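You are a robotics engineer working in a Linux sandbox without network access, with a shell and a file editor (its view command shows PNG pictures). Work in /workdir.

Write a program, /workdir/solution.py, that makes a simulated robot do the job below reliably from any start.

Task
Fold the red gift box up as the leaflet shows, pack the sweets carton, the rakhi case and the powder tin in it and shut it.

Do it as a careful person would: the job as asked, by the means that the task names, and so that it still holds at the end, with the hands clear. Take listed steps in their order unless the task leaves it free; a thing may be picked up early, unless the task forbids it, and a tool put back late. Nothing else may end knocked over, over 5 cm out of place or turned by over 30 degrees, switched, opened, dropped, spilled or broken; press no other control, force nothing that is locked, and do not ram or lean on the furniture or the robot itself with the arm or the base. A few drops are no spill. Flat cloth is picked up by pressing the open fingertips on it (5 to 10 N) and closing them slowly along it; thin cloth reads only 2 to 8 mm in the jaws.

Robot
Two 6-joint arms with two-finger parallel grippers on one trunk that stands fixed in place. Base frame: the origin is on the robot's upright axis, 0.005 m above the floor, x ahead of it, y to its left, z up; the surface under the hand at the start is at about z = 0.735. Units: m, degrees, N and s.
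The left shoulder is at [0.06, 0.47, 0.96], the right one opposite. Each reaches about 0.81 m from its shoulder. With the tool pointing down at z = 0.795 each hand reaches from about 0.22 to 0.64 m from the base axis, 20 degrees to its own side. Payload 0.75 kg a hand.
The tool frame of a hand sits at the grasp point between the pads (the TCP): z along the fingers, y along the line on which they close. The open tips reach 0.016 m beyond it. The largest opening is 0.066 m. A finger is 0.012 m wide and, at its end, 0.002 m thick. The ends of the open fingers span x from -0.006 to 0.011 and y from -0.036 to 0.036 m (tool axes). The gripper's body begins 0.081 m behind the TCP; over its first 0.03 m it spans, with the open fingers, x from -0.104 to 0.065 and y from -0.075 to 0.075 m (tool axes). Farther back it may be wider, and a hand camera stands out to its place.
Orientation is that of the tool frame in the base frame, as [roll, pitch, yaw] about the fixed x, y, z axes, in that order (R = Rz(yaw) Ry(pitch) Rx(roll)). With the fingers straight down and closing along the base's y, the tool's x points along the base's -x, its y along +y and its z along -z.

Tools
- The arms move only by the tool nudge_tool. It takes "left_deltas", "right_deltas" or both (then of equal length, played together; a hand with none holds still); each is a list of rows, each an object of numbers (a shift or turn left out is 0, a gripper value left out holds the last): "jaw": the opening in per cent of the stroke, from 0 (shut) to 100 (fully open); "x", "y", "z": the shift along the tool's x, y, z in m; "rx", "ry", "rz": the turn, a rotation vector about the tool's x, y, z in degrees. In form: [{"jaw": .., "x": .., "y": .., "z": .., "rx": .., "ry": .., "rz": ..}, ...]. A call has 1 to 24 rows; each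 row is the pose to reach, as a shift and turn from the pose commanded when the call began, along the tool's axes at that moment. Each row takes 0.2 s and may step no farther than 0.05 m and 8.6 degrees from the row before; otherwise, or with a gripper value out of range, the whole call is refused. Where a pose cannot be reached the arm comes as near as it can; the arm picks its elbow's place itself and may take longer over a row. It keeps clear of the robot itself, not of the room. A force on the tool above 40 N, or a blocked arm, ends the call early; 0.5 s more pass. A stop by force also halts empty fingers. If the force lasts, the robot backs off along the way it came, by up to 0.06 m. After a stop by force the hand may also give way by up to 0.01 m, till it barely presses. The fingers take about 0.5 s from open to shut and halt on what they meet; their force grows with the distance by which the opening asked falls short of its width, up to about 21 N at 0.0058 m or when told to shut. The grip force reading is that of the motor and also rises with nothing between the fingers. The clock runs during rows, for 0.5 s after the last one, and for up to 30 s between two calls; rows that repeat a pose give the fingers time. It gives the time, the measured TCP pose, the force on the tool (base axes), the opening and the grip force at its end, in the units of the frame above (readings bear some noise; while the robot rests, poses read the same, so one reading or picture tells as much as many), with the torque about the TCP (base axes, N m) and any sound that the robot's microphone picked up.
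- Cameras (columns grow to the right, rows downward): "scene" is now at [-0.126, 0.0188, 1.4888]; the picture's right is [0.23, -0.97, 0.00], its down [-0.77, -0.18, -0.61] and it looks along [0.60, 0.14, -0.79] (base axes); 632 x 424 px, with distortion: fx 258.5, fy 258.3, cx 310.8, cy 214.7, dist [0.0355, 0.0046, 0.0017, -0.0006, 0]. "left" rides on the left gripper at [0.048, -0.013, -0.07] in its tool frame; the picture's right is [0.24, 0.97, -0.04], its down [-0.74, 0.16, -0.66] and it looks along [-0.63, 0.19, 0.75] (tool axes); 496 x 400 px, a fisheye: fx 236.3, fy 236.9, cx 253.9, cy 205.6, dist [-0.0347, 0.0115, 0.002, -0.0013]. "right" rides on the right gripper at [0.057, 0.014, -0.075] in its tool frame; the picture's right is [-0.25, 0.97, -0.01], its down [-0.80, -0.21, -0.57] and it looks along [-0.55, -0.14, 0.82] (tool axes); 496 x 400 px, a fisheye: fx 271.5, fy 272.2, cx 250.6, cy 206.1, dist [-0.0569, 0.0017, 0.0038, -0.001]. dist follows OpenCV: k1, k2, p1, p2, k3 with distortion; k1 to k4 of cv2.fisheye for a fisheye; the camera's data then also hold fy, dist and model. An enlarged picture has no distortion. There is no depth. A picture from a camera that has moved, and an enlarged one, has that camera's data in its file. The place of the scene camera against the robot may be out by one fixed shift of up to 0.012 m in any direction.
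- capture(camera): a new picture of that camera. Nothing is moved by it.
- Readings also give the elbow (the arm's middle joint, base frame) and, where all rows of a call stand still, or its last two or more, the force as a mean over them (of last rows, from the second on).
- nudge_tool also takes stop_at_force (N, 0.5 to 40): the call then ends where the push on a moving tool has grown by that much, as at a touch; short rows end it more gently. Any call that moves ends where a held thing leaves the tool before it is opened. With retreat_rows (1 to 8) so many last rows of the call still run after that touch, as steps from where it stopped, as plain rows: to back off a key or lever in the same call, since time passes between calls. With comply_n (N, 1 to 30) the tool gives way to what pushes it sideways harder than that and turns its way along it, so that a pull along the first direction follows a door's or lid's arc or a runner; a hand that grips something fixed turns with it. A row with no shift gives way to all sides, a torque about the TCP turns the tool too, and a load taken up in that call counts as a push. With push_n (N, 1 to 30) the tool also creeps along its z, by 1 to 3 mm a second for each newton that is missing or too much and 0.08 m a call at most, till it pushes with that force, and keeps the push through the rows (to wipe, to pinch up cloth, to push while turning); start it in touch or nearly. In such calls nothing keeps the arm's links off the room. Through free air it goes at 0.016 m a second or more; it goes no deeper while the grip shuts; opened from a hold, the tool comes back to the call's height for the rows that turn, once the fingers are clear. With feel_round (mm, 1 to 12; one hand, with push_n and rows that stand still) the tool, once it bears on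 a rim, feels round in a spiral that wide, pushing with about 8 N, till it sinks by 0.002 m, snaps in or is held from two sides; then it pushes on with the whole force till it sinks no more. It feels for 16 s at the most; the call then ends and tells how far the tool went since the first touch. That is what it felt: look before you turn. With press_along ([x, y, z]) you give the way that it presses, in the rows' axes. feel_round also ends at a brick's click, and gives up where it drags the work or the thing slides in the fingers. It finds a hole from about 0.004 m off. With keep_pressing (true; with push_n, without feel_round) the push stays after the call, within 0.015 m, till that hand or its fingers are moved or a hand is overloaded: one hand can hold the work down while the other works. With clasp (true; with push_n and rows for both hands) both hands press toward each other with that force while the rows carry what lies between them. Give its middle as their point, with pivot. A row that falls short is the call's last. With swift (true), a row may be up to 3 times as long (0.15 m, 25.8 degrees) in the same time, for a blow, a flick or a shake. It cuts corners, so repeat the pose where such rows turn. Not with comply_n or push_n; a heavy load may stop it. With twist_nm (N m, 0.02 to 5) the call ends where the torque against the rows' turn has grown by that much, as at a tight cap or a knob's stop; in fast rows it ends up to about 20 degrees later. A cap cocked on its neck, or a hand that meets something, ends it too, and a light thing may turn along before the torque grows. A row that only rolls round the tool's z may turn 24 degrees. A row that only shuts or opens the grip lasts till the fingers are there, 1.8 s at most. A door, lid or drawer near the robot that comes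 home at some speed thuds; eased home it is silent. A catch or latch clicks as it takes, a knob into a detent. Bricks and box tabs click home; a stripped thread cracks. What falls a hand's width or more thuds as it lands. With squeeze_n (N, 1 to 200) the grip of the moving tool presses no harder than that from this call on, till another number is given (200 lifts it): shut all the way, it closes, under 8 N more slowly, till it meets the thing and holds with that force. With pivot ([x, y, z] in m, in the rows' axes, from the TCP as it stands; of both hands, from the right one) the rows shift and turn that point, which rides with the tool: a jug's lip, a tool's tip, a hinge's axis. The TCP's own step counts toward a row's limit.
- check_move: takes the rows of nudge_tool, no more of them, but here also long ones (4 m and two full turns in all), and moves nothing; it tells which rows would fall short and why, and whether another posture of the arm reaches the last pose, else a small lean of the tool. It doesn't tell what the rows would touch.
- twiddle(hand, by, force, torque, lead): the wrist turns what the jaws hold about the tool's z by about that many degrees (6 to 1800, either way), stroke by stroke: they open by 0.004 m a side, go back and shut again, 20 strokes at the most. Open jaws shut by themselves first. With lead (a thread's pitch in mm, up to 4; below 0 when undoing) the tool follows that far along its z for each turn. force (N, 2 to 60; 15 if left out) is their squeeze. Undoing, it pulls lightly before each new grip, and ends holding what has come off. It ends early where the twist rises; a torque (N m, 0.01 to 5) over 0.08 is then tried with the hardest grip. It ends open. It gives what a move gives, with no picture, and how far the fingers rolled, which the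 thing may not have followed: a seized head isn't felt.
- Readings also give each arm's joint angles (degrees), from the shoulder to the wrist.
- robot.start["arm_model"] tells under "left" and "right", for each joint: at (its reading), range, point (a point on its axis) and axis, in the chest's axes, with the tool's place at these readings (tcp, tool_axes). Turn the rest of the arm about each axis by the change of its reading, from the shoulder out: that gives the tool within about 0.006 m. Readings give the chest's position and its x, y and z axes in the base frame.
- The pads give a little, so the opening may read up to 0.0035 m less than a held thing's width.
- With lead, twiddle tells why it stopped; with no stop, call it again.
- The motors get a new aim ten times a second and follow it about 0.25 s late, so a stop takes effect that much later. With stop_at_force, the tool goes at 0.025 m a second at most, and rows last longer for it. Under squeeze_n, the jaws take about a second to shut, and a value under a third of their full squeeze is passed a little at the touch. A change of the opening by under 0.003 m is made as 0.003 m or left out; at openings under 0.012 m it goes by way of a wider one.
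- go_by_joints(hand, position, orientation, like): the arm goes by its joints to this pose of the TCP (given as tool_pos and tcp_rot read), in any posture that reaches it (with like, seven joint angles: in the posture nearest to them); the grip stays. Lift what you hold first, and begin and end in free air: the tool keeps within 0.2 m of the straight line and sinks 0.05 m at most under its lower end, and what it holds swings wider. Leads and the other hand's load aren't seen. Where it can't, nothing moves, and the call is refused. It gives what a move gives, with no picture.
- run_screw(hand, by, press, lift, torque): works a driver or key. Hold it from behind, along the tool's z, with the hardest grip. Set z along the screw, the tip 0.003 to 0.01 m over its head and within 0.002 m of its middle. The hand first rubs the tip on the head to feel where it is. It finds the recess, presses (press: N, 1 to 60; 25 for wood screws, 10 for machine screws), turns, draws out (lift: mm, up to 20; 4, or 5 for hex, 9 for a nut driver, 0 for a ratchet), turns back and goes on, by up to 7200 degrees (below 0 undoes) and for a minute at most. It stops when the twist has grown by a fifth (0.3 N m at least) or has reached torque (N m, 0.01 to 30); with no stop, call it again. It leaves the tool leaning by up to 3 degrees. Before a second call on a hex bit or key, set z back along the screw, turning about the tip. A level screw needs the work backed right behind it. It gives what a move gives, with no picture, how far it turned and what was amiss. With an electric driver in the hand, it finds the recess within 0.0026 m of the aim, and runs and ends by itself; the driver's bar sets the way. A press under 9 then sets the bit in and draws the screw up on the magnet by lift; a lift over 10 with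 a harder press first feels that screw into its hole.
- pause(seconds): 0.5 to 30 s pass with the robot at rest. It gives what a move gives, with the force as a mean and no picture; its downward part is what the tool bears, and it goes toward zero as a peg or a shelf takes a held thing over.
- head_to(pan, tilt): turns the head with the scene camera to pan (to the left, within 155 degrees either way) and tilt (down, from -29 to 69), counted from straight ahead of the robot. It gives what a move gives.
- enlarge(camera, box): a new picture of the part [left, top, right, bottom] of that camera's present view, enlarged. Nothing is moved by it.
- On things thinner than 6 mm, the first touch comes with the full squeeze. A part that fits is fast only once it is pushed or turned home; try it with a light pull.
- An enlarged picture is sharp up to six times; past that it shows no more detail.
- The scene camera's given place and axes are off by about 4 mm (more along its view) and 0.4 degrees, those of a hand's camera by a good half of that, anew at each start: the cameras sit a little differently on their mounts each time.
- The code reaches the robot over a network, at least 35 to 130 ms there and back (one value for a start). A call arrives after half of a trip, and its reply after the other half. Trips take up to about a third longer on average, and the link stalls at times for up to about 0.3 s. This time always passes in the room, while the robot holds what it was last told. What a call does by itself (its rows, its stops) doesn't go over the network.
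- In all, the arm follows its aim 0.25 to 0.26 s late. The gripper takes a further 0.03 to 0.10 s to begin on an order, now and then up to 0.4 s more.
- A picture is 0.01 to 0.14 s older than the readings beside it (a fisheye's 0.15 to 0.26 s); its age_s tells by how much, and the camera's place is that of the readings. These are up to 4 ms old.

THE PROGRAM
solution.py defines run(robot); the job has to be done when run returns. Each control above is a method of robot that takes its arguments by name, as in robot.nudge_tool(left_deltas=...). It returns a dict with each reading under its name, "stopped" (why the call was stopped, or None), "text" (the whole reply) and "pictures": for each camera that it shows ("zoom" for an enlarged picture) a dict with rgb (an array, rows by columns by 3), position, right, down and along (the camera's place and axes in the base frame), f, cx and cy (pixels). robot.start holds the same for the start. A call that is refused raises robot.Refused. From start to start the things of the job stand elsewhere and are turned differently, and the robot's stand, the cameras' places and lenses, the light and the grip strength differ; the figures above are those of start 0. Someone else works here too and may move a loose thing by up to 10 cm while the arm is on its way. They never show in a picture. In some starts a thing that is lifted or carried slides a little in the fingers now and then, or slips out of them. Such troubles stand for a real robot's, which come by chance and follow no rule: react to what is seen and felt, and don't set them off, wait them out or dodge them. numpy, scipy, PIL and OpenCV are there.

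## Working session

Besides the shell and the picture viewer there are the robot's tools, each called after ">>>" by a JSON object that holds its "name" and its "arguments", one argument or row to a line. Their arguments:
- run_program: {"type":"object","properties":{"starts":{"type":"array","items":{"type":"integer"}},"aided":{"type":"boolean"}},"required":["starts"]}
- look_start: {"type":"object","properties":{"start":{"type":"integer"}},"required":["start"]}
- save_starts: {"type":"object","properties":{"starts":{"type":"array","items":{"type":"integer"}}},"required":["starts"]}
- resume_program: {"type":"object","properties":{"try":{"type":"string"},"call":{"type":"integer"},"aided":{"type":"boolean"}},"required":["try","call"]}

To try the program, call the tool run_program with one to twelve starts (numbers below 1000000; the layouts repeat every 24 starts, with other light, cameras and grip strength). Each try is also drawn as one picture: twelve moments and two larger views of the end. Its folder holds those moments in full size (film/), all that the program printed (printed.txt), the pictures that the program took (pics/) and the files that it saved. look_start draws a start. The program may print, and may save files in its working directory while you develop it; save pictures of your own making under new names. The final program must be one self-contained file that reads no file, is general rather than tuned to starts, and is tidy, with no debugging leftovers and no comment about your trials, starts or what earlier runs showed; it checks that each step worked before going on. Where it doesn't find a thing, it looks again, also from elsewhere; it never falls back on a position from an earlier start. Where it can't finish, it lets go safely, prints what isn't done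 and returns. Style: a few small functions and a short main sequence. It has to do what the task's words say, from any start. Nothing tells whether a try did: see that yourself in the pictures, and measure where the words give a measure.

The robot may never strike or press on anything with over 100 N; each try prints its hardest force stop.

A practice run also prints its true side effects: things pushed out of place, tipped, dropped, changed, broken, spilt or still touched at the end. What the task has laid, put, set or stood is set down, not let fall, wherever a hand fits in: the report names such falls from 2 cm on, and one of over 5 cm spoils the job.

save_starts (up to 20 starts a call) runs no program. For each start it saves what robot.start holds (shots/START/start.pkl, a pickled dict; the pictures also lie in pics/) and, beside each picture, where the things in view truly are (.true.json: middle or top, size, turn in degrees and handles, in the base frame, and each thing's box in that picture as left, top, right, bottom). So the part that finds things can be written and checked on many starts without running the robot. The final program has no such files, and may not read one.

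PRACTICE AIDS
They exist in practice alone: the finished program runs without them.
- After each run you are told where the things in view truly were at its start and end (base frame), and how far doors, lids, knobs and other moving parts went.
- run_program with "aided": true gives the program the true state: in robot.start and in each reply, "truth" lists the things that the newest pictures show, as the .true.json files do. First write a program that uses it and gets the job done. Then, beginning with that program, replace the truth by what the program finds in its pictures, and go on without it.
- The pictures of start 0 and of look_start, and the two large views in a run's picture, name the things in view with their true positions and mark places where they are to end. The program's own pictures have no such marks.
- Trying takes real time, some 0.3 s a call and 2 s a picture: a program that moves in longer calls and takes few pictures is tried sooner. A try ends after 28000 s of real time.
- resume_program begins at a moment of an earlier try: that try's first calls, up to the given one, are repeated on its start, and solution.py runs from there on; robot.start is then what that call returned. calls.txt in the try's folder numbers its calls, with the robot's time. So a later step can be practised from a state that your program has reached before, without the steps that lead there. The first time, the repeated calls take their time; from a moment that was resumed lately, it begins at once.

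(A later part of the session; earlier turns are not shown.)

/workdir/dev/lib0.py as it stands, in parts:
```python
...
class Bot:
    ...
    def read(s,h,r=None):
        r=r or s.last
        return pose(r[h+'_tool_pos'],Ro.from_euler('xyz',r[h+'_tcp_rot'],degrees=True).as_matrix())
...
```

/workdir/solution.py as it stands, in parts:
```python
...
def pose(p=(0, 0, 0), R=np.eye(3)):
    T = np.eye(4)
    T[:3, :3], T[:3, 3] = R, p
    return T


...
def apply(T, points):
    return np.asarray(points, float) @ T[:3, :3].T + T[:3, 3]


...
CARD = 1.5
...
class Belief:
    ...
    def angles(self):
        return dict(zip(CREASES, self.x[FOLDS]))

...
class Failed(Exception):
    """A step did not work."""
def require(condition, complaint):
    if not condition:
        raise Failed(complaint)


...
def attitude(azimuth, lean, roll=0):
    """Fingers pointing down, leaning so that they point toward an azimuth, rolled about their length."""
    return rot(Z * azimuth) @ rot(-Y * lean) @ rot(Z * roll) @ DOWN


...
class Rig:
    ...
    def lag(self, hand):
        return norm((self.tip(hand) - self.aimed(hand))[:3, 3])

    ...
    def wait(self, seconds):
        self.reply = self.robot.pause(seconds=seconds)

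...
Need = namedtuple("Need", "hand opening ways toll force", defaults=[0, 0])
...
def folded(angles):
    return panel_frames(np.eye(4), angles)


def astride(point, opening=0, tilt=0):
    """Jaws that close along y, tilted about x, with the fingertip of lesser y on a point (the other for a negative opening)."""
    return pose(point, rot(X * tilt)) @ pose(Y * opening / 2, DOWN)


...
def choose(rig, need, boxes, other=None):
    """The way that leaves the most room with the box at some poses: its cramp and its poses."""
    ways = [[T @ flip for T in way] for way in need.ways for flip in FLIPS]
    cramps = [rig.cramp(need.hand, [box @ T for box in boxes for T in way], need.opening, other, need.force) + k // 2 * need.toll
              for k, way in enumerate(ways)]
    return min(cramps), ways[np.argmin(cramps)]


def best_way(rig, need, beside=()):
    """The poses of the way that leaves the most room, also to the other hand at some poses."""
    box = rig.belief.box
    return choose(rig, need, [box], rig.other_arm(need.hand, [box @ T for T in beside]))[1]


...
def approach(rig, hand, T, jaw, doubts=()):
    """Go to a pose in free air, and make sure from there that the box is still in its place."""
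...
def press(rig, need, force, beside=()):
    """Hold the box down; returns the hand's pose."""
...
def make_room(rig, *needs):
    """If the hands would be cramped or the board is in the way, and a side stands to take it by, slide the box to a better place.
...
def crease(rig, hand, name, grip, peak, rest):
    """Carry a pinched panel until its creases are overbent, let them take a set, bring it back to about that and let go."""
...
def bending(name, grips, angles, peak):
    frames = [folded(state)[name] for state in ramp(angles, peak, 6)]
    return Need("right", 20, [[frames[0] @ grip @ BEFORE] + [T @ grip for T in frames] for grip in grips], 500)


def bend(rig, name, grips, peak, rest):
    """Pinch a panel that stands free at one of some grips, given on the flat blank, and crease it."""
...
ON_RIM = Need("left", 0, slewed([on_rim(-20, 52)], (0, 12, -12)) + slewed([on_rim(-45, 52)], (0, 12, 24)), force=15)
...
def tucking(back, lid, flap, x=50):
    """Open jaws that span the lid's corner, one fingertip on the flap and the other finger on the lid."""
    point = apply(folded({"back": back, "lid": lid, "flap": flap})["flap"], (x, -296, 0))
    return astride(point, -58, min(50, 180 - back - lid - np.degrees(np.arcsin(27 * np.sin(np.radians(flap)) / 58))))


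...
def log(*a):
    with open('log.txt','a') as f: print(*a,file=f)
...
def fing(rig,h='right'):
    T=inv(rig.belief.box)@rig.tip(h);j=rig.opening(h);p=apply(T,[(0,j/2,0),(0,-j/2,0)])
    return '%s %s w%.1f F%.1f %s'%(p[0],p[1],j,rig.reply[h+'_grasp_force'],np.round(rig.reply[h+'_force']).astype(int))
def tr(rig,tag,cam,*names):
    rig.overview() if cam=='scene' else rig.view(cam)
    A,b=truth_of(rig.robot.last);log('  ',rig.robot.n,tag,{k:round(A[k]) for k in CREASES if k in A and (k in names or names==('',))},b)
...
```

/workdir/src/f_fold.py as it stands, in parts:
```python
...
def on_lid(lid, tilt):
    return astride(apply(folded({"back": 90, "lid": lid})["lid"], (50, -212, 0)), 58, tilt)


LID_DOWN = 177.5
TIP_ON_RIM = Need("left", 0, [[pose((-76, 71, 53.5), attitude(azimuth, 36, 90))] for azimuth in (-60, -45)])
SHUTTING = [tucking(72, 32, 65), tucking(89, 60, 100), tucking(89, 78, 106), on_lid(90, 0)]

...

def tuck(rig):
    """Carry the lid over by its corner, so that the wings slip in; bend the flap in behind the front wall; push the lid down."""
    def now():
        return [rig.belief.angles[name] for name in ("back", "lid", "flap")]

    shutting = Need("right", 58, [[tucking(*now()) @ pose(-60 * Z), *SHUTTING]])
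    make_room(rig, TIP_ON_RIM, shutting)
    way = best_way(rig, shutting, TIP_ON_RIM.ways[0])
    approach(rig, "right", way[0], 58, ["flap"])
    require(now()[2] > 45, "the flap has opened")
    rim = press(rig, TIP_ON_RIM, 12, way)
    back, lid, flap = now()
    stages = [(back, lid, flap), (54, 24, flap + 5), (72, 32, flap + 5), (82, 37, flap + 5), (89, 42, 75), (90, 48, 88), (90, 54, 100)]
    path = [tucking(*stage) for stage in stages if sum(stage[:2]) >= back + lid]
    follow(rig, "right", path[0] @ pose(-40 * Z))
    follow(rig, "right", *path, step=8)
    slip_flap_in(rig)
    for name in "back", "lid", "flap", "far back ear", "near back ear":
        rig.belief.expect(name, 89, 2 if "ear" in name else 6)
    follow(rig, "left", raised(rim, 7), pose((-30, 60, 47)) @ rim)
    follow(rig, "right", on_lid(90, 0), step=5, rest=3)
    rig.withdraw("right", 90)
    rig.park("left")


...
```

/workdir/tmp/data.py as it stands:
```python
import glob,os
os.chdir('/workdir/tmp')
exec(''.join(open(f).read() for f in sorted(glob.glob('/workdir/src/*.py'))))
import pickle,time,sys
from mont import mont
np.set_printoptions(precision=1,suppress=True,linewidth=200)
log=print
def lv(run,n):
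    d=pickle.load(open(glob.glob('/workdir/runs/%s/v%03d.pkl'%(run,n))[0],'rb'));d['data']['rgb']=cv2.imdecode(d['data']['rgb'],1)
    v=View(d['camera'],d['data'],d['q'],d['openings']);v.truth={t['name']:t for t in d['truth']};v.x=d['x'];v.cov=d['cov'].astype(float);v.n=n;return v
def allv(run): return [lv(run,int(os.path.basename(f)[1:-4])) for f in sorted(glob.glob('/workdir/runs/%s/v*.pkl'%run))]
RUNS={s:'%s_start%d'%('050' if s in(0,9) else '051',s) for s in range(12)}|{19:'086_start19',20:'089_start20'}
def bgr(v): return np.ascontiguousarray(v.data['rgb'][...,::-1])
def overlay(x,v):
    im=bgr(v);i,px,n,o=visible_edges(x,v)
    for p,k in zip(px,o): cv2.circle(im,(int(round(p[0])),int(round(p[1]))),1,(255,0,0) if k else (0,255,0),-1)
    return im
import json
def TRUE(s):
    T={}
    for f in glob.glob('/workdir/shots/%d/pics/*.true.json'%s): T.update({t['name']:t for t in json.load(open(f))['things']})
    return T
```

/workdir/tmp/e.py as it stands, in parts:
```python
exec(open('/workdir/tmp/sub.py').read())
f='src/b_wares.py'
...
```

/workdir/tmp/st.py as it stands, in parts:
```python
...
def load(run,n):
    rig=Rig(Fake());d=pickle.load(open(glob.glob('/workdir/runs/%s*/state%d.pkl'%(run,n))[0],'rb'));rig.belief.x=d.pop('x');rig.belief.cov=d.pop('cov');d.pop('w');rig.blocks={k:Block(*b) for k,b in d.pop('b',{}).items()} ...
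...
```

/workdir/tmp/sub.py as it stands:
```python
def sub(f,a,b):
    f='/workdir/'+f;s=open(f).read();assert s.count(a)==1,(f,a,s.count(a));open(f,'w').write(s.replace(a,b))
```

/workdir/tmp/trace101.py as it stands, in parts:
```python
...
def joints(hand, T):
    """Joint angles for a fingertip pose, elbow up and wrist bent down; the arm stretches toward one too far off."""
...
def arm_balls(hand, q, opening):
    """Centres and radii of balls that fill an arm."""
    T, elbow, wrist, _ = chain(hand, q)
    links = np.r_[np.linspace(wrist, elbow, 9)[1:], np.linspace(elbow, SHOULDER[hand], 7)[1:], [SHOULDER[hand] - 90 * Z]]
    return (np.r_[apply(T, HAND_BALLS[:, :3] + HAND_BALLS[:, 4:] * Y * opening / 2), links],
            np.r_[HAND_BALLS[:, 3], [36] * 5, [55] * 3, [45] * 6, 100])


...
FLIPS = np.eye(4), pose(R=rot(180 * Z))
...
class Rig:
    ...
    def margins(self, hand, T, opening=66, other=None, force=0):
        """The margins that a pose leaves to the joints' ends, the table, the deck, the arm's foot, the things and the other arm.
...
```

View /workdir/tmp/m.png

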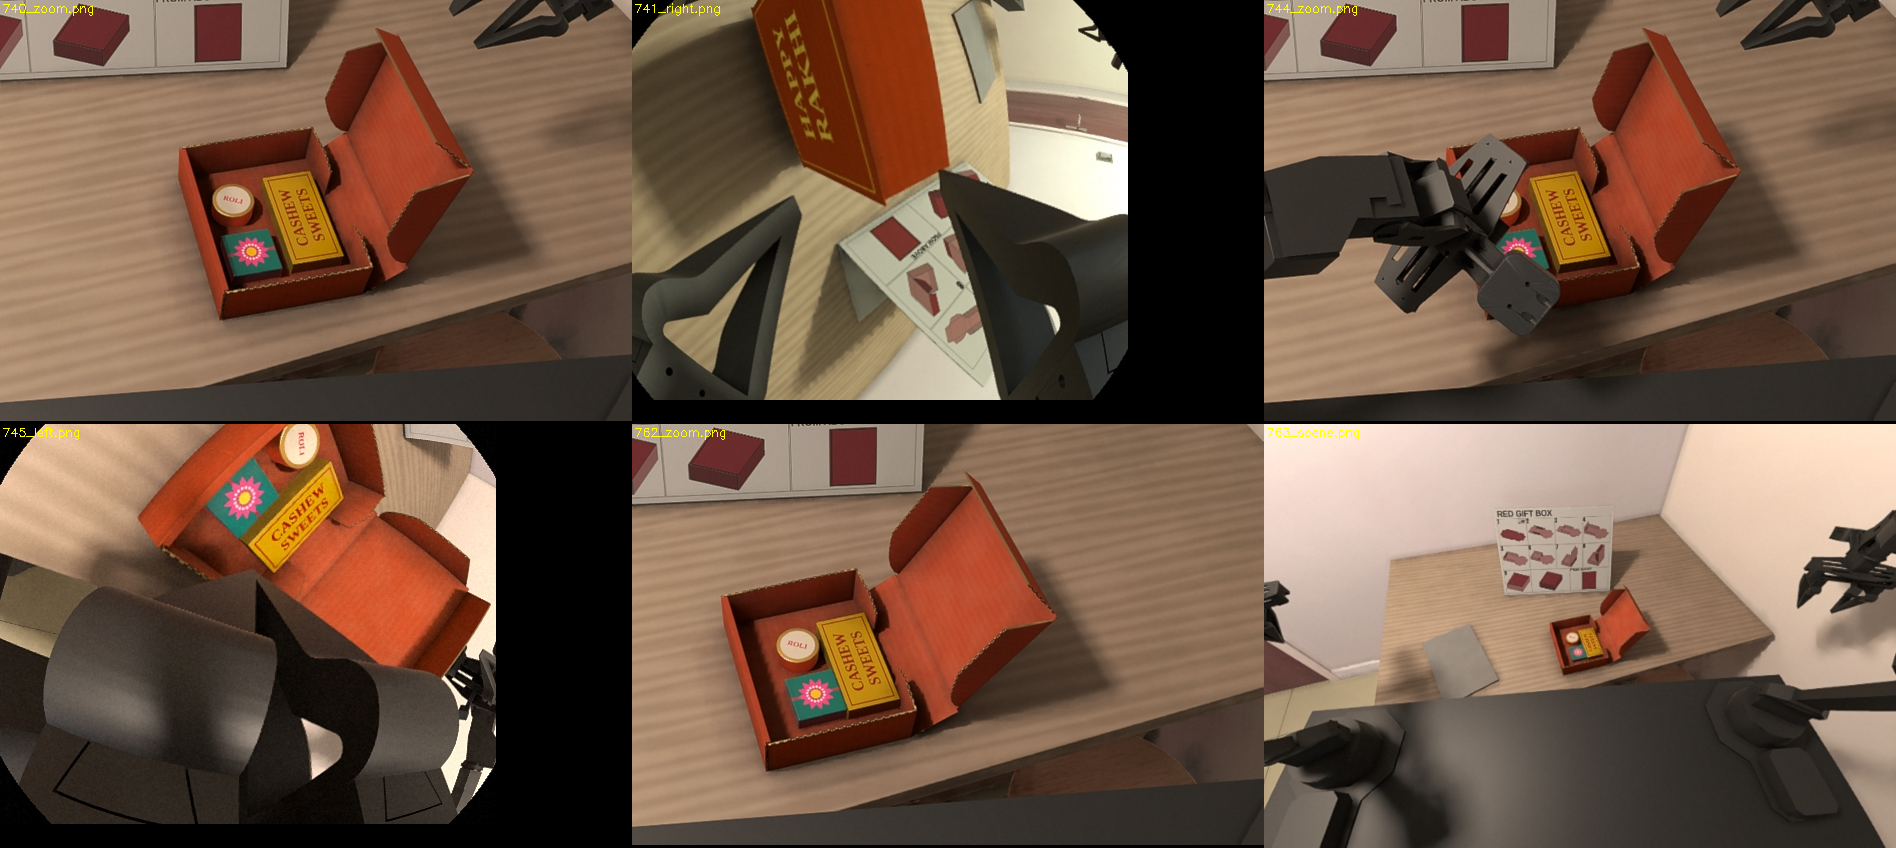

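```bash
cd /workdir && cat > tmp/x104.py <<'E'
_slip=slip_flap_in
N=[]
def slip_flap_in(rig):
    N.append(1)
    if len(N)>1: return _slip(rig)
    S=(89, 60, 110), (88, 65, 114), (88, 71, 114), (87, 76, 113),(89,79,106)
    _follow(rig, "right", *[pose(6 * Y) @ tucking(*stage) for stage in S], step=6)
    rig.wait(5)
    raise Failed('provoked')
_follow=follow
def follow(rig,hand,*path,**k):
    c=traceback.extract_stack()[-2].name
    if c in('tuck','slip_flap_in') and N:
        for T in path:
            _follow(rig,hand,T,**k);log(' .',hand[0],fing(rig,hand),'lag%.0f'%rig.lag(hand));tr(rig,'','left','back','lid','flap','far wing','near wing','far back ear','near back ear')
    else: _follow(rig,hand,*path,**k)
E
./rs 101_start500 571 8 99 2; cat tmp/x104.py >> solution.py
```

```text
(no output)
```

>>> {"name": "resume_program", "arguments": {
  "try": "101_start500",
  "call": 571,
  "aided": true
}}

```text
start 500: the program ran to its end; ended at 1182 s after 93 calls; force stops 0; side effects: gift roll is still touched; gift lid is still touched; gift flap is still touched; picture: runs/104_start500/film.png
truly, at the start (base frame, m): red gift box middle [0.384, 0.011, 0.738], turned -166.0 degrees; sweets carton middle [0.43, 0.368, 0.755], turned 118.0 degrees; red gift box inside top [0.384, 0.01, 0.739], turned -166.0 degrees; rakhi case middle [0.363, 0.305, 0.755], turned 52.0 degrees; powder tin middle [0.292, 0.283, 0.756], turned 152.0 degrees; red gift box right front ear middle [0.245, 0.08, 0.738], turned to -0.0 degrees (shut 90.0, open 0.0); red gift box right side middle [0.27, -0.018, 0.738], turned to -0.0 degrees (shut 90.0, open 0.0); red gift box front wall middle [0.358, 0.109, 0.738], turned to -0.0 degrees (shut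 90.0, open 0.0); red gift box wall top middle [0.351, 0.136, 0.738], turned to -0.0 degrees (shut 90.0, open 0.0); red gift box inner wall middle [0.344, 0.163, 0.738], turned to -0.0 degrees (shut 90.0, open 0.0); red gift box right back ear middle [0.295, -0.115, 0.738], turned to 0.0 degrees (shut 90.0, open 0.0); red gift box back wall middle [0.409, -0.086, 0.738], turned to -0.0 degrees (shut 90.0, open 0.0); small project board middle [0.349, 0.316, 0.742], turned -63.0 degrees; red gift box left front ear middle [0.471, 0.139, 0.738], turned to -0.0 degrees (shut 90.0, open 0.0); red gift box left side middle [0.497, 0.04, 0.738], turned to -0.0 degrees (shut 90.0, open 0.0); red gift box left back ear middle [0.522, -0.056, 0.738], turned to 0.0 degrees (shut 90.0, open 0.0)
truly, at the end (base frame, m): red gift box middle [0.429, -0.142, 0.738], turned 177.0 degrees; sweets carton middle [0.427, -0.17, 0.749], turned 0.0 degrees; red gift box inside top [0.429, -0.143, 0.739], turned 177.0 degrees; rakhi case middle [0.399, -0.113, 0.748], turned 85.0 degrees; powder tin middle [0.464, -0.12, 0.75], turned -121.0 degrees; red gift box right front ear middle [0.371, -0.066, 0.764], turned to 90.1 degrees (shut 90.0, open 0.0); red gift box left lid wing middle [0.517, -0.168, 0.834], turned to 85.4 degrees (shut 90.0, open 0.0); red gift box lid middle [0.427, -0.18, 0.844], turned to 50.9 degrees (shut 90.0, open 0.0); red gift box lid flap middle [0.429, -0.136, 0.876], turned to 141.9 degrees (shut 90.0, open 0.0); red gift box wall top middle [0.433, -0.07, 0.79], turned to 87.8 degrees (shut 90.0, open 0.0); red gift box front wall middle [0.433, -0.067, 0.764], turned to 90.5 degrees (shut 90.0, open 0.0); red gift box inner wall middle [0.433, -0.072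, 0.765], turned to 91.4 degrees (shut 90.0, open 0.0); red gift box right side middle [0.338, -0.136, 0.764], turned to 89.2 degrees (shut 90.0, open 0.0); red gift box left side middle [0.52, -0.147, 0.764], turned to 89.2 degrees (shut 90.0, open 0.0); red gift box left back ear middle [0.488, -0.218, 0.764], turned to 89.0 degrees (shut 90.0, open 0.0); red gift box right lid wing middle [0.339, -0.158, 0.834], turned to 85.4 degrees (shut 90.0, open 0.0)
truly, parts that move: red gift box right front ear turns from 90 (shut) to 0 (open) degrees: -0 at the start, -0 to 90.2 on the way, 90.1 at the end; red gift box right side turns from 90 (shut) to 0 (open) degrees: -0 at the start, -0 to 89.2 on the way, 89.2 at the end; red gift box front wall turns from 90 (shut) to 0 (open) degrees: -0 at the start, -0 to 90.5 on the way, 90.5 at the end; red gift box wall top turns from 90 (shut) to 0 (open) degrees: -0 at the start, -0 to 87.8 on the way, 87.8 at the end; red gift box inner wall turns from 90 (shut) to 0 (open) degrees: -0 at the start, -0 to 91.4 on the way, 91.4 at the end; red gift box right back ear turns from 90 (shut) to 0 (open) degrees: 0 at the start, 0 to 89.5 on the way, 87.8 at the end; red gift box back wall turns from 90 (shut) to 0 (open) degrees: -0 at the start, -0 to 88.3 on the way, 79.1 at the end; red gift box left front ear turns from 90 (shut) to 0 (open) degrees: -0 at the start, -0 to 89.6 on the way, 89.6 at the end
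```

```bash
cd /workdir && tail -n +6 runs/104_start500/log.txt | sed "s/'//g" | cut -c1-250
```

```text
   look 588 0.74 [ 408.8 -164.7  -17.7] (410, -164, 738, -18, 0) 
 wait [50.2 71.6 65.8] [49.8 13.4 80.5] w60.0 F4.9 [-12 -10  12]
   598 peak {} (410, -164, 738, -18, 0)
MISHAP provoked [shut, tuck, slip_flap_in]
== saved 598 mishap t=1074
   look 606 0.77 [ 407.3 -159.9  -17.8] (408, -159, 738, -18, 0) back 42/? lid 43/40.0 flap 62/61.6
   look 609 0.75 [ 407.3 -159.8  -17.9] (408, -159, 738, -18, 0) 
 slide [ 407.3 -159.8] -18
   look 614 0.72 [ 407.3 -160.   -17.8] (408, -159, 738, -18, 0) 
 grip slide r 0 [93.2 28.8 25.2] [92.1 28.8 25.3] w1.1 F24.7 [3 2 6]
   look 621 0.73 [ 408.5 -159.6  -18.1] (409, -158, 738, -18, 0) 
 slide [ 408.5 -159.6] -18
   look 625 0.74 [ 408.4 -159.3  -18.3] (409, -158, 738, -18, 0) 
 grip slide r 0 [-93.4  26.4  25.1] [-92.3  26.4  25.1] w1.1 F24.7 [1 2 4]
   look 632 0.72 [ 406.3 -161.2  -18.2] (407, -160, 738, -18, 0) 
   look 636 0.78 [ 406.3 -161.1  -18.1] (407, -160, 738, -18, 0) 
   look 639 0.76 [ 406.1 -161.1  -18.1] (407, -160, 738, -18, 0) 
 . r [  47.9 -144.6  217.2] [  47.6 -182.   172.7] w58.1 F0.0 [ 0 -1  4] lag2
   646  {lid: 39, flap: 62, far wing: 89, near back ear: 86, near wing: 87} (407, -160, 738, -18, 0)
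 . r [  50.4 -113.5  192.5] [  50.1 -150.8  148. ] w58.1 F0.4 [-6 -1  3] lag1
   648  {lid: 40, flap: 62, far back ear: 86, far wing: 89, near back ear: 86, near wing: 87} (407, -160, 738, -18, 0)
 . r [ 50.1 -29.4 194.2] [ 50.  -66.8 149.8] w58.1 F0.0 [-7 -3  2] lag1
   650  {lid: 48, flap: 62, far back ear: 88, far wing: 89, near back ear: 88, near wing: 87} (407, -160, 738, -18, 0)
 . r [ 53.5  12.9 176.9] [ 53.1 -34.3 143. ] w58.1 F0.4 [-9 -5  2] lag4
   652  {lid: 52, flap: 62, far back ear: 91, far wing: 89, near wing: 87} (410, -158, 738, -16, 0)
 . r [ 65.4  35.7 160.2] [ 64.2 -18.  137.2] w58.5 F0.7 [ -9 -10  12] lag19
   654  {lid: 52, flap: 75, far back ear: 95, far wing: 88, near wing: 86} (420, -151, 738, -10, 0)
 . r [ 67.7  43.6 146.3] [ 66.8 -11.4 131.5] w57.0 F2.5 [ -6 -10  17] lag25
   656  {lid: 52, flap: 95, far back ear: 101, far wing: 86, near wing: 84} (423, -148, 738, -8, 0)
 . r [ 70.1  44.9 135.6] [ 69.  -12.  125.6] w57.8 F5.1 [-13 -16  23] lag31
   658  {lid: 52, flap: 107, far back ear: 104, far wing: 85, near wing: 84} (423, -148, 738, -8, 0)
 . r [ 70.1  46.  121.7] [ 69.2 -10.6 115.3] w57.0 F2.7 [-5 -9 11] lag30
   660  {lid: 52, flap: 133, far back ear: 106, far wing: 85, near wing: 85} (429, -142, 738, -3, 0)
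 . r [68.2 39.5 99.4] [ 67.7 -18.9  97.3] w58.5 F5.5 [-4 -8 10] lag22
   662  {back: 76, lid: 51, flap: 142, far back ear: 107, far wing: 85, near wing: 85} (429, -142, 738, -3, 0)
  !! 663 stopped in row 1 (right hand): the held thing left the tool; the commanded pose is now the measured one
MISHAP stopped in row 1 (right hand): the held thing left the tool; the commanded pose is now the measured one [shut, tuck, slip_flap_in, slip_flap_in, follow, follow, move, send2, send0, send]
== saved 663 mishap t=1182
   664 end {front: 90, rim: 88, inner: 91, lid: 51, flap: 142, far side: 89, far back ear: 89, far wing: 85, near side: 89, near front ear: 90, near wing: 85} (429, -142, 738, -3, 0)
```

```bash
cd /workdir; cat > tmp/x105.py <<'E'
def shut(rig):
    b=rig.belief
    G=[pose((20, -298, CARD / 2), attitude(90, 90, 90))]
    for peak in 15,0,-15:
        P={"back": 85, "lid": peak}
        need=bending("flap",G,b.angles,P)
        log('cramp',choose(rig,need,[b.box])[0])
        if not norm(rig.push["left"]):
            make_room(rig, ON_RIM, need)
            press(rig, ON_RIM, 15)
        bend(rig,"flap",G,P,{"back":45,"lid":20,"flap":b.angles["flap"]})
E
./rs 104_start500 609 8 99 1; cat tmp/x105.py >> solution.py
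```

```text
(no output)
```

>>> {"name": "resume_program", "arguments": {
  "try": "104_start500",
  "call": 609,
  "aided": true
}}

```text
start 500: the program ran to its end; ended at 1126 s after 14 calls; force stops 0; side effects: gift roll is still touched; gift lid is still touched; gift flap is still touched; picture: runs/105_start500/film.png
truly, at the start (base frame, m): red gift box middle [0.384, 0.011, 0.738], turned -166.0 degrees; sweets carton middle [0.43, 0.368, 0.755], turned 118.0 degrees; red gift box inside top [0.384, 0.01, 0.739], turned -166.0 degrees; rakhi case middle [0.363, 0.305, 0.755], turned 52.0 degrees; powder tin middle [0.292, 0.283, 0.756], turned 152.0 degrees; red gift box right front ear middle [0.245, 0.08, 0.738], turned to -0.0 degrees (shut 90.0, open 0.0); red gift box right side middle [0.27, -0.018, 0.738], turned to -0.0 degrees (shut 90.0, open 0.0); red gift box front wall middle [0.358, 0.109, 0.738], turned to -0.0 degrees (shut 90.0, open 0.0); red gift box wall top middle [0.351, 0.136, 0.738], turned to -0.0 degrees (shut 90.0, open 0.0); red gift box inner wall middle [0.344, 0.163, 0.738], turned to -0.0 degrees (shut 90.0, open 0.0); red gift box right back ear middle [0.295, -0.115, 0.738], turned to 0.0 degrees (shut 90.0, open 0.0); red gift box back wall middle [0.409, -0.086, 0.738], turned to -0.0 degrees (shut 90.0, open 0.0); small project board middle [0.349, 0.316, 0.742], turned -63.0 degrees; red gift box left front ear middle [0.471, 0.139, 0.738], turned to -0.0 degrees (shut 90.0, open 0.0); red gift box left side middle [0.497, 0.04, 0.738], turned to -0.0 degrees (shut 90.0, open 0.0); red gift box left back ear middle [0.522, -0.056, 0.738], turned to 0.0 degrees (shut 90.0, open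 0.0)
truly, at the end (base frame, m): red gift box middle [0.433, -0.137, 0.74], turned 179.0 degrees; sweets carton middle [0.431, -0.168, 0.75], turned 3.0 degrees; red gift box inside top [0.433, -0.138, 0.741], turned 179.0 degrees; rakhi case middle [0.402, -0.107, 0.749], turned 89.0 degrees; powder tin middle [0.467, -0.113, 0.751], turned -119.0 degrees; red gift box left lid wing middle [0.524, -0.165, 0.852], turned to 73.3 degrees (shut 90.0, open 0.0); red gift box right front ear middle [0.372, -0.064, 0.765], turned to 90.6 degrees (shut 90.0, open 0.0); red gift box lid middle [0.43, -0.183, 0.856], turned to 26.4 degrees (shut 90.0, open 0.0); red gift box lid flap middle [0.43, -0.146, 0.899], turned to 136.7 degrees (shut 90.0, open 0.0); red gift box wall top middle [0.433, -0.065, 0.792], turned to 87.8 degrees (shut 90.0, open 0.0); red gift box front wall middle [0.434, -0.063, 0.766], turned to 90.5 degrees (shut 90.0, open 0.0); red gift box inner wall middle [0.434, -0.068, 0.766], turned to 91.4 degrees (shut 90.0, open 0.0); red gift box right side middle [0.341, -0.135, 0.764], turned to 89.2 degrees (shut 90.0, open 0.0); red gift box left back ear middle [0.495, -0.211, 0.767], turned to 89.5 degrees (shut 90.0, open 0.0); red gift box left side middle [0.524, -0.139, 0.767], turned to 89.2 degrees (shut 90.0, open 0.0); red gift box back wall middle [0.431, -0.212, 0.766], turned to 88.6 degrees (shut 90.0, open 0.0)
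truly, parts that move: red gift box right front ear turns from 90 (shut) to 0 (open) degrees: -0 at the start, -0 to 90.6 on the way, 90.6 at the end; red gift box right side turns from 90 (shut) to 0 (open) degrees: -0 at the start, -0 to 89.2 on the way, 89.2 at the end; red gift box front wall turns from 90 (shut) to 0 (open) degrees: -0 at the start, -0 to 90.5 on the way, 90.5 at the end; red gift box wall top turns from 90 (shut) to 0 (open) degrees: -0 at the start, -0 to 87.8 on the way, 87.8 at the end; red gift box inner wall turns from 90 (shut) to 0 (open) degrees: -0 at the start, -0 to 91.4 on the way, 91.4 at the end; red gift box right back ear turns from 90 (shut) to 0 (open) degrees: 0 at the start, 0 to 89.5 on the way, 86.6 at the end; red gift box back wall turns from 90 (shut) to 0 (open) degrees: -0 at the start, -0 to 90.5 on the way, 88.6 at the end; red gift box left front ear turns from 90 (shut) to 0 (open) degrees: -0 at the start, -0 to 89.7 on the way, 89.6 at the end
```

```bash
cd /workdir && cat runs/105_start500/log.txt | sed "s/'//g" | cut -c1-200
```

```text
   look 612 0.78 [ 407.3 -159.9  -17.8] (408, -159, 738, -18, 0) front 90/? rim 91/87.8 inner 91/91.4 back 42/44.2 lid 43/40.0 flap 62/61.6 far side 92/89.1 far front ear 86/? far back ear 86/86.5 far
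   look 615 0.76 [ 407.  -159.9  -17.8] (408, -159, 738, -18, 0) 
  !! 622 stopped in row 6 (right hand): the held thing left the tool; the commanded pose is now the measured one
MISHAP stopped in row 6 (right hand): the held thing left the tool; the commanded pose is now the measured one [shut, tuck, slip_flap_in, follow, move, send2, send0, send]
== saved 622 mishap t=1126
   623 end {front: 90, rim: 88, inner: 91, back: 89, lid: 26, flap: 137, far side: 89, far back ear: 90, far wing: 73, near side: 89, near front ear: 91} (433, -137, 740, -1, 1)
```

```bash
cd /workdir && echo "STEPS[8]=('x',shut,[])" >> tmp/x105.py; ./rs 104_start500 609 8 99 1; cat tmp/x105.py >> solution.py
```

```text
(no output)
```

>>> {"name": "resume_program", "arguments": {
  "try": "104_start500",
  "call": 609,
  "aided": true
}}

```text
start 500: the program ran to its end; ended at 1220 s after 64 calls; force stops 0; side effects: none; picture: runs/106_start500/film.png
truly, at the start (base frame, m): red gift box middle [0.384, 0.011, 0.738], turned -166.0 degrees; sweets carton middle [0.43, 0.368, 0.755], turned 118.0 degrees; red gift box inside top [0.384, 0.01, 0.739], turned -166.0 degrees; rakhi case middle [0.363, 0.305, 0.755], turned 52.0 degrees; powder tin middle [0.292, 0.283, 0.756], turned 152.0 degrees; red gift box right front ear middle [0.245, 0.08, 0.738], turned to -0.0 degrees (shut 90.0, open 0.0); red gift box right side middle [0.27, -0.018, 0.738], turned to -0.0 degrees (shut 90.0, open 0.0); red gift box front wall middle [0.358, 0.109, 0.738], turned to -0.0 degrees (shut 90.0, open 0.0); red gift box wall top middle [0.351, 0.136, 0.738], turned to -0.0 degrees (shut 90.0, open 0.0); red gift box inner wall middle [0.344, 0.163, 0.738], turned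 to -0.0 degrees (shut 90.0, open 0.0); red gift box right back ear middle [0.295, -0.115, 0.738], turned to 0.0 degrees (shut 90.0, open 0.0); red gift box back wall middle [0.409, -0.086, 0.738], turned to -0.0 degrees (shut 90.0, open 0.0); small project board middle [0.349, 0.316, 0.742], turned -63.0 degrees; red gift box left front ear middle [0.471, 0.139, 0.738], turned to -0.0 degrees (shut 90.0, open 0.0); red gift box left side middle [0.497, 0.04, 0.738], turned to -0.0 degrees (shut 90.0, open 0.0); red gift box left back ear middle [0.522, -0.056, 0.738], turned to 0.0 degrees (shut 90.0, open 0.0)
truly, at the end (base frame, m): red gift box middle [0.44, -0.165, 0.738], turned -160.0 degrees; sweets carton middle [0.453, -0.201, 0.749], turned 20.0 degrees; red gift box inside top [0.441, -0.166, 0.739], turned -160.0 degrees; rakhi case middle [0.401, -0.146, 0.748], turned 109.0 degrees; powder tin middle [0.464, -0.128, 0.75], turned -98.0 degrees; red gift box right lid wing middle [0.395, -0.3, 0.85], turned to 87.4 degrees (shut 90.0, open 0.0); small project board middle [0.349, 0.316, 0.742], turned -63.0 degrees; red gift box lid flap middle [0.486, -0.291, 0.928], turned to 49.4 degrees (shut 90.0, open 0.0); red gift box lid middle [0.485, -0.288, 0.842], turned to 35.1 degrees (shut 90.0, open 0.0)
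truly, parts that move: red gift box right front ear turns from 90 (shut) to 0 (open) degrees: -0 at the start, -0 to 90.9 on the way, 90.3 at the end; red gift box right side turns from 90 (shut) to 0 (open) degrees: -0 at the start, -0 to 89.8 on the way, 89.8 at the end; red gift box front wall turns from 90 (shut) to 0 (open) degrees: -0 at the start, -0 to 90.5 on the way, 89.5 at the end; red gift box wall top turns from 90 (shut) to 0 (open) degrees: -0 at the start, -0 to 96.7 on the way, 95.3 at the end; red gift box inner wall turns from 90 (shut) to 0 (open) degrees: -0 at the start, -0 to 91.4 on the way, 83.9 at the end; red gift box right back ear turns from 90 (shut) to 0 (open) degrees: 0 at the start, 0 to 88.6 on the way, 87 at the end; red gift box back wall turns from 90 (shut) to 0 (open) degrees: -0 at the start, -0 to 69.4 on the way, 41.2 at the end; red gift box left front ear turns from 90 (shut) to 0 (open) degrees: -0 at the start, -0 to 89.6 on the way, 89.6 at the end
```

```bash
cd /workdir && cat runs/106_start500/log.txt | sed "s/'//g" | cut -c1-200
```

```text
cramp 2494627.203070059
 slide [ 449.8 -175.2] 23
   look 612 0.72 [ 407.2 -159.9  -18.1] (408, -159, 738, -18, 0) front 91/89.5 rim 91/87.8 inner 91/91.4 back 42/44.2 lid 43/40.0 flap 62/61.6 far side 92/89.1 far front ear 87/? far back ear 86/86.5 
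 grip slide r 0 [-93.   28.5  24.8] [-91.9  28.5  24.8] w1.1 F24.2 [0 2 5]
   look 619 0.71 [ 445.8 -176.2   22.5] (447, -175, 738, 23, 0) 
   look 622 0.72 [ 445.5 -175.9   22.7] (447, -175, 738, 23, 0) 
   look 628 0.66 [ 445.3 -175.7   23. ] (447, -174, 738, 23, 0) 
 grip bend r 0 [  19.6 -101.1  193.2] [  19.6 -101.7  194.1] w1.1 F10.8 [6 7 1]
 wait [ 22.5 -41.3 207.4] [ 22.5 -41.7 208.8] w1.5 F10.7 [ -8 -15   8]
   633 peak {back: 69, lid: 26, flap: 62} (450, -174, 742, 23, 3)
   look 638 0.66 [ 446.7 -176.3   22.7] (448, -175, 740, 23, 1) rim 91/96.4 inner 91/83.8 back 38/32.5 lid 28/34.1
cramp 0.0
   look 641 0.68 [ 446.5 -176.    22.6] (448, -174, 740, 23, 1) rim 91/96.4 inner 91/83.8 lid 29/34.1
 grip bend r 0 [  19.2 -154.5  182.9] [  19.3 -155.2  183.4] w0.8 F25.5 [4 2 3]
 wait [ 19.6 -66.1 208. ] [ 19.6 -66.7 208.9] w1.1 F25.4 [-8 -7  0]
   646 peak {back: 64, lid: 28, flap: 53} (448, -174, 741, 23, 2)
   look 651 0.68 [ 446.  -175.2   23.1] (448, -174, 739, 23, 1) rim 91/96.7 inner 91/83.7 back 44/40.7 flap 60/54.8
cramp 0.0
   look 654 0.67 [ 446.  -175.1   23.1] (448, -174, 739, 23, 1) rim 91/96.7 inner 91/83.7 flap 60/54.8
 grip bend r 0 [  20.2 -139.4  192.2] [  20.2 -140.2  192.9] w1.1 F24.7 [5 4 2]
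 wait [  20.4 -106.8  207. ] [  20.4 -107.7  207.7] w1.1 F24.2 [-10  -9  -3]
   659 peak {back: 55, lid: 26, flap: 47} (448, -174, 740, 23, 1)
   look 664 0.7 [ 445.7 -175.1   22.8] (448, -174, 739, 23, 1) rim 91/96.6 inner 91/83.8 flap 52/49.2
== saved 664 next step 9 t=1204
   673 end {lid: 35, flap: 49, near wing: 87} (440, -165, 738, 20, 0)
```

```bash
cd /workdir; python3 - <<'E'
exec(open('tmp/sub.py').read())
s=open('src/f_fold.py').read()
a=s.index('def tuck(rig):');b=s.index('    slip_flap_in(rig)\n')
s=s[:a]+'''def tuck(rig):
    """Carry the lid over by its corner, so that the wings slip in; bend the flap in behind the front wall; push the lid down."""
    path = carrying_over(rig)
    shutting = Need("right", 58, [[path[0] @ pose(-60 * Z), *path[1:], *SHUTTING]])
    make_room(rig, TIP_ON_RIM, shutting)
    way = best_way(rig, shutting, TIP_ON_RIM.ways[0])
    approach(rig, "right", way[0], 58, ["flap"])
    require(rig.belief.angles["flap"] > 45, "the flap has opened")
    rim = press(rig, TIP_ON_RIM, 12, way)
    path = carrying_over(rig)
    follow(rig, "right", path[0] @ pose(-40 * Z))
    follow(rig, "right", *path, step=8)
    require(rig.lag("right") < 12, "a wing is caught")
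'''+s[b:]
open('src/f_fold.py','w').write(s)
sub('src/f_fold.py','''LID_DOWN = 177.5
''','''def behind_lid(back, lid, radius):
    """Open jaws behind the lid, with the foremost fingertip on it at some distance from its crease."""
    point = apply(folded({"back": back, "lid": lid})["lid"], (radius / 3, -126.5 - radius, 0))
    return astride(point, -58, min(35, 180 - back - lid))


def carrying_over(rig):
    """The path that takes the lid over until its wings are in.

    A lid that is much bent already is pushed at its foot first, or its wings would come down behind the back ears."""
    back, lid, flap = (rig.belief.angles[name] for name in ("back", "lid", "flap"))
    if lid > 28:
        stages = (back, 0, 50), (back, lid, 10), (45 + back / 2, lid, 10), (90, lid, 10), (90, 53, 50), (90, 58, 100), (90, 60, 155)
        return [behind_lid(*stage) for stage in stages]
    stages = (back, lid, flap), (54, 24, flap + 5), (72, 32, flap + 5), (82, 37, flap + 5), (89, 42, 75), (90, 48, 88), (90, 54, 100)
    return [tucking(*stage) for stage in stages if sum(stage[:2]) >= back + lid]


LID_DOWN = 177.5
''')
sub('src/f_fold.py','SHUTTING = [tucking(72, 32, 65), tucking(89, 60, 100)','SHUTTING = [tucking(89, 60, 100)')
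E
sed -n '/^def tucking/,$p' src/f_fold.py | sed -n 28,80p
cat > tmp/x107.py <<'E'
_follow=follow
def follow(rig,hand,*path,**k):
    c=traceback.extract_stack()[-2].name
    if c in('tuck','slip_flap_in') and hand=='right':
        for T in path:
            _follow(rig,hand,T,**k);log(' .',hand[0],fing(rig,hand),'lag%.0f'%rig.lag(hand));tr(rig,'','left','back','lid','flap','far back ear','near back ear')
    else: _follow(rig,hand,*path,**k)
E
./rs 104_start500 609 8 99 1; cat tmp/x107.py >> solution.py
```

```text
LID_DOWN = 177.5
TIP_ON_RIM = Need("left", 0, [[pose((-76, 71, 53.5), attitude(azimuth, 36, 90))] for azimuth in (-60, -45)])
SHUTTING = [tucking(89, 60, 100), tucking(89, 78, 106), on_lid(90, 0)]


def slip_flap_in(rig):
    """Bend the flap under and lower it behind the front wall; if it catches on the rim, lift it and bend it further."""
    stages = (88, 65, 114), (88, 71, 114), (87, 76, 113), (89, 79, 106)
    for further in 5, 9, 12:
        follow(rig, "right", tucking(89, 60, 110), *[pose(-further * Y) @ tucking(*stage) for stage in stages], step=6)
        if rig.lag("right") < 7:
            return follow(rig, "right", on_lid(78, 15), step=8)
    raise Failed("the flap doesn't go in")


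def tuck(rig):
    """Carry the lid over by its corner, so that the wings slip in; bend the flap in behind the front wall; push the lid down."""
    path = carrying_over(rig)
    shutting = Need("right", 58, [[path[0] @ pose(-60 * Z), *path[1:], *SHUTTING]])
    make_room(rig, TIP_ON_RIM, shutting)
    way = best_way(rig, shutting, TIP_ON_RIM.ways[0])
    approach(rig, "right", way[0], 58, ["flap"])
    require(rig.belief.angles["flap"] > 45, "the flap has opened")
    rim = press(rig, TIP_ON_RIM, 12, way)
    path = carrying_over(rig)
    follow(rig, "right", path[0] @ pose(-40 * Z))
    follow(rig, "right", *path, step=8)
    require(rig.lag("right") < 12, "a wing is caught")
    slip_flap_in(rig)
    for name in "back", "lid", "flap", "far back ear", "near back ear":
        rig.belief.expect(name, 89, 2 if "ear" in name else 6)
    follow(rig, "left", raised(rim, 7), pose((-30, 60, 47)) @ rim)
    follow(rig, "right", on_lid(90, 0), step=5, rest=3)
    rig.withdraw("right", 90)
    rig.park("left")


def shut(rig):
    """Shut the lid, and see that it stays down with nothing sticking out."""
    belief = rig.belief
    if rig.retrying and belief.angles["back"] < 60:
        crease_lid(rig)
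        for side in SIDES:
            make_room(rig, sliding(rig, [side]))
            slide(rig, belief.box, sliding(rig, [side]))
    if belief.angles["back"] + belief.angles["lid"] <= LID_DOWN:
        tuck(rig)
    rig.look("right", doubts=[sweep("back", "lid", flap=60), "lid"])
    require(belief.angles["back"] + belief.angles["lid"] > LID_DOWN, "the lid doesn't stay down")
    views = [rig.overview(), rig.view("right")]
    for name in "flap", *WING_GRIPS:
        outside = with_angles(belief.x, likeliest(belief.x, sweep(name)[:20], views)[0])
```

>>> {"name": "resume_program", "arguments": {
  "try": "104_start500",
  "call": 609,
  "aided": true
}}

```text
start 500: the program ran to its end; ended at 1158 s after 50 calls; force stops 0; side effects: none; picture: runs/107_start500/film.png
truly, at the start (base frame, m): red gift box middle [0.384, 0.011, 0.738], turned -166.0 degrees; sweets carton middle [0.43, 0.368, 0.755], turned 118.0 degrees; red gift box inside top [0.384, 0.01, 0.739], turned -166.0 degrees; rakhi case middle [0.363, 0.305, 0.755], turned 52.0 degrees; powder tin middle [0.292, 0.283, 0.756], turned 152.0 degrees; red gift box right front ear middle [0.245, 0.08, 0.738], turned to -0.0 degrees (shut 90.0, open 0.0); red gift box right side middle [0.27, -0.018, 0.738], turned to -0.0 degrees (shut 90.0, open 0.0); red gift box front wall middle [0.358, 0.109, 0.738], turned to -0.0 degrees (shut 90.0, open 0.0); red gift box wall top middle [0.351, 0.136, 0.738], turned to -0.0 degrees (shut 90.0, open 0.0); red gift box inner wall middle [0.344, 0.163, 0.738], turned to -0.0 degrees (shut 90.0, open 0.0); red gift box right back ear middle [0.295, -0.115, 0.738], turned to 0.0 degrees (shut 90.0, open 0.0); red gift box back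 wall middle [0.409, -0.086, 0.738], turned to -0.0 degrees (shut 90.0, open 0.0); small project board middle [0.349, 0.316, 0.742], turned -63.0 degrees; red gift box left front ear middle [0.471, 0.139, 0.738], turned to -0.0 degrees (shut 90.0, open 0.0); red gift box left side middle [0.497, 0.04, 0.738], turned to -0.0 degrees (shut 90.0, open 0.0); red gift box left back ear middle [0.522, -0.056, 0.738], turned to 0.0 degrees (shut 90.0, open 0.0)
truly, at the end (base frame, m): red gift box middle [0.403, -0.162, 0.738], turned 159.0 degrees; red gift box inside top [0.402, -0.163, 0.739], turned 159.0 degrees; small project board middle [0.349, 0.316, 0.742], turned -63.0 degrees
truly, parts that move: red gift box right front ear turns from 90 (shut) to 0 (open) degrees: -0 at the start, -0 to 89.6 on the way, 89.6 at the end; red gift box right side turns from 90 (shut) to 0 (open) degrees: -0 at the start, -0 to 89.2 on the way, 89.2 at the end; red gift box front wall turns from 90 (shut) to 0 (open) degrees: -0 at the start, -0 to 89.5 on the way, 89.5 at the end; red gift box wall top turns from 90 (shut) to 0 (open) degrees: -0 at the start, -0 to 87.8 on the way, 87.8 at the end; red gift box inner wall turns from 90 (shut) to 0 (open) degrees: -0 at the start, -0 to 91.4 on the way, 91.4 at the end; red gift box right back ear turns from 90 (shut) to 0 (open) degrees: 0 at the start, 0 to 89.6 on the way, 89.6 at the end; red gift box back wall turns from 90 (shut) to 0 (open) degrees: -0 at the start, -0 to 89.9 on the way, 87.6 at the end; red gift box left front ear turns from 90 (shut) to 0 (open) degrees: -0 at the start, -0 to -0 on the way, -0 at the end
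```

```bash
cd /workdir && cat $(ls -d runs/*_start500 | tail -1)/log.txt | sed "s/'//g" | cut -c1-150
```

```text
   look 612 0.76 [ 407.3 -160.   -17.8] (408, -159, 738, -18, 0) front 90/? rim 91/87.8 inner 91/91.4 back 42/44.2 lid 43/40.0 flap 62/61.6 far side 9
   look 615 0.75 [ 407.  -160.   -17.8] (408, -159, 738, -18, 0) 
 . r [  16.6 -174.6  101.2] [  16.3 -222.3   67.9] w58.1 F0.0 [-5 -2  3] lag1
   619  {back: 44, lid: 40, flap: 62, far back ear: 86} (408, -159, 738, -18, 0)
 . r [  17.8 -151.3   68. ] [  17.6 -199.    34.8] w58.1 F0.1 [-6 -1  4] lag1
   621  {back: 44, lid: 40, far back ear: 86, near back ear: 87} (408, -159, 738, -18, 0)
 . r [   5.  -114.9   46.1] [   5.  -162.4   12.7] w58.1 F0.1 [-4 -2  5] lag2
   623  {back: 46, lid: 42, far back ear: 87, near back ear: 87} (408, -159, 738, -18, 0)
 . r [  4.5 -93.3  58. ] [   4.4 -140.6   24.8] w57.8 F0.1 [ 1 -1 -6] lag1
   625  {back: 68, lid: 42, far back ear: 88, near back ear: 88} (408, -159, 738, -18, 0)
 . r [  4.4 -69.3  60.6] [   4.  -116.5   27.4] w57.8 F0.1 [-6 -3  4] lag1
   627  {back: 89, lid: 46, flap: 62, far back ear: 90, near back ear: 90} (408, -159, 738, -18, 0)
 . r [ 17.7 -35.5  83.1] [ 17.7 -83.2  49.9] w58.1 F0.1 [-1  0 -6] lag1
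   629  {back: 90, lid: 53, far back ear: 90, near back ear: 90} (408, -159, 738, -18, 0)
 . r [ 33.7   9.8 106. ] [ 33.6 -39.4  75.2] w58.1 F0.1 [-8 -4  2] lag1
   631  {lid: 58, flap: 61, far back ear: 90} (408, -159, 738, -18, 0)
 . r [ 52.2  58.7 131.1] [ 52.    8.4 101.9] w58.1 F0.4 [-9 -5  2] lag1
   633  {lid: 60, flap: 61, far back ear: 90} (408, -159, 738, -18, 0)
 . r [ 50.1  56.3 103.8] [50.  -1.9 97.7] w58.5 F0.7 [-7 -4  1] lag5
   635  {lid: 69, flap: 84, far back ear: 89} (408, -159, 738, -18, 0)
 . r [49.6 52.8 94.6] [49.6 -5.6 91.7] w58.5 F0.9 [-6 -4  2] lag6
   637  {lid: 72, flap: 93, far back ear: 89} (404, -161, 738, -20, 0)
 . r [49.1 55.9 81.2] [48.9 -2.5 84.5] w58.5 F1.0 [-9 -6  2] lag6
   639  {lid: 76, flap: 92, far back ear: 89} (403, -161, 738, -21, 0)
 . r [48.7 55.3 69.8] [48.4 -2.2 77.7] w58.1 F0.7 [-8 -7  2] lag4
   641  {lid: 77, flap: 99, far back ear: 89} (403, -161, 738, -21, 0)
 . r [48.9 59.4 56.8] [49.1  3.  71. ] w58.1 F0.3 [-12 -10   1] lag2
   643  {lid: 81, flap: 94, far back ear: 89} (403, -161, 738, -21, 0)
 . r [50.6 64.7 86.2] [50.9  8.5 71.5] w58.1 F0.0 [11  8 -4] lag1
   645  {lid: 82, flap: 94, far back ear: 89} (403, -162, 738, -21, 0)
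 . r [51.1 69.5 54.9] [51.1 11.4 54.8] w58.1 F0.2 [-9 -8  3] lag2
   648  {back: 88, lid: 91, flap: 88, far back ear: 90} (403, -162, 738, -21, 0)
   look 652 0.73 [ 402.6 -162.4  -20.8] (403, -162, 738, -21, 0) back 86/87.6 lid 92/91.4 flap 89/88.3
== saved 654 next step 9 t=1144
   659 end {} (403, -162, 738, -21, 0)
```

```bash
cd /workdir; cat tmp/st.py; cat > tmp/t1.py <<'E'
exec(open('/workdir/tmp/st.py').read())
rig=load('107_start500',615)
box=rig.belief.box
for xl in -76,-65,-55:
  for az in -60,-45:
    L=Need("left",0,[[pose((xl,71,53.5),attitude(az,36,90))]])
    out=[]
    for x in 50,35,20,5:
        W=[tucking(89,60,100,x),pose(-5*Y)@tucking(89,79,106,x),pose((x-50)*X)@on_lid(78,15)]
        best=[]
        for f in FLIPS:
          for g in FLIPS:
            o=arm_balls('left',joints('left',box@L.ways[0][0]@g),0)
            best.append(round(min(rig.margins('right',box@T@f,58,o)[-1] for T in W)+8))
        out.append((x,best))
    print(xl,az,out)
for f in FLIPS: print(np.round(joints('right',box@W[1]@f)),np.round(joints('left',box@L.ways[0][0]@f)))
E
python3 tmp/t1.py
```

```text
import sys
sys.path.insert(0,'/workdir/tmp');exec(open('/workdir/tmp/data.py').read())
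WHY=['q2lo','q1','q2hi','q4','q35','reach','table','deck','foot']
class Fake:
    class Refused(Exception): pass
    start=pickle.load(open('/workdir/shots/0/start.pkl','rb'))
def load(run,n):
    rig=Rig(Fake());d=pickle.load(open(glob.glob('/workdir/runs/%s*/state%d.pkl'%(run,n))[0],'rb'));rig.belief.x=d.pop('x');rig.belief.cov=d.pop('cov');d.pop('w');rig.blocks={k:Block(*b) for k,b in d.pop('b',{}).items()};rig.__dict__.update(d);return rig
def why(rig,need,box,other=None):
    c,way=choose(rig,need,[box],other);m=np.min([rig.margins(need.hand,box@T,need.opening,other,need.force) for T in way],axis=0)
    return round(c),{k:round(v) for k,v in zip(WHY+list(rig.blocks)+['strain']*bool(need.force)+['arm'],m) if v<20}
-76 -60 [(50, [41, 41, -3, -3]), (35, [28, 28, -15, -15]), (20, [15, 15, -25, -25]), (5, [3, 3, -30, -30])]
-76 -45 [(50, [44, 44, -1, -1]), (35, [30, 30, -13, -13]), (20, [17, 17, -24, -24]), (5, [4, 4, -32, -32])]
-65 -60 [(50, [31, 31, -12, -12]), (35, [18, 18, -23, -23]), (20, [6, 6, -30, -30]), (5, [-4, -4, -30, -30])]
-65 -45 [(50, [33, 33, -10, -10]), (35, [20, 20, -22, -22]), (20, [8, 8, -30, -30]), (5, [-3, -3, -32, -32])]
-55 -60 [(50, [23, 23, -19, -19]), (35, [10, 10, -28, -28]), (20, [-1, -1, -31, -31]), (5, [-9, -9, -26, -26])]
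-55 -45 [(50, [25, 25, -18, -18]), (35, [12, 12, -28, -28]), (20, [0, 0, -33, -33]), (5, [-9, -9, -30, -30])]
[46. 48. 63. -7. 82. 65.] [-59.  45.  79.  -6.  21. -81.]
[  46.   47.   64.   -6.   82. -115.] [-59.  45.  79.  -5.  21.  98.]
```

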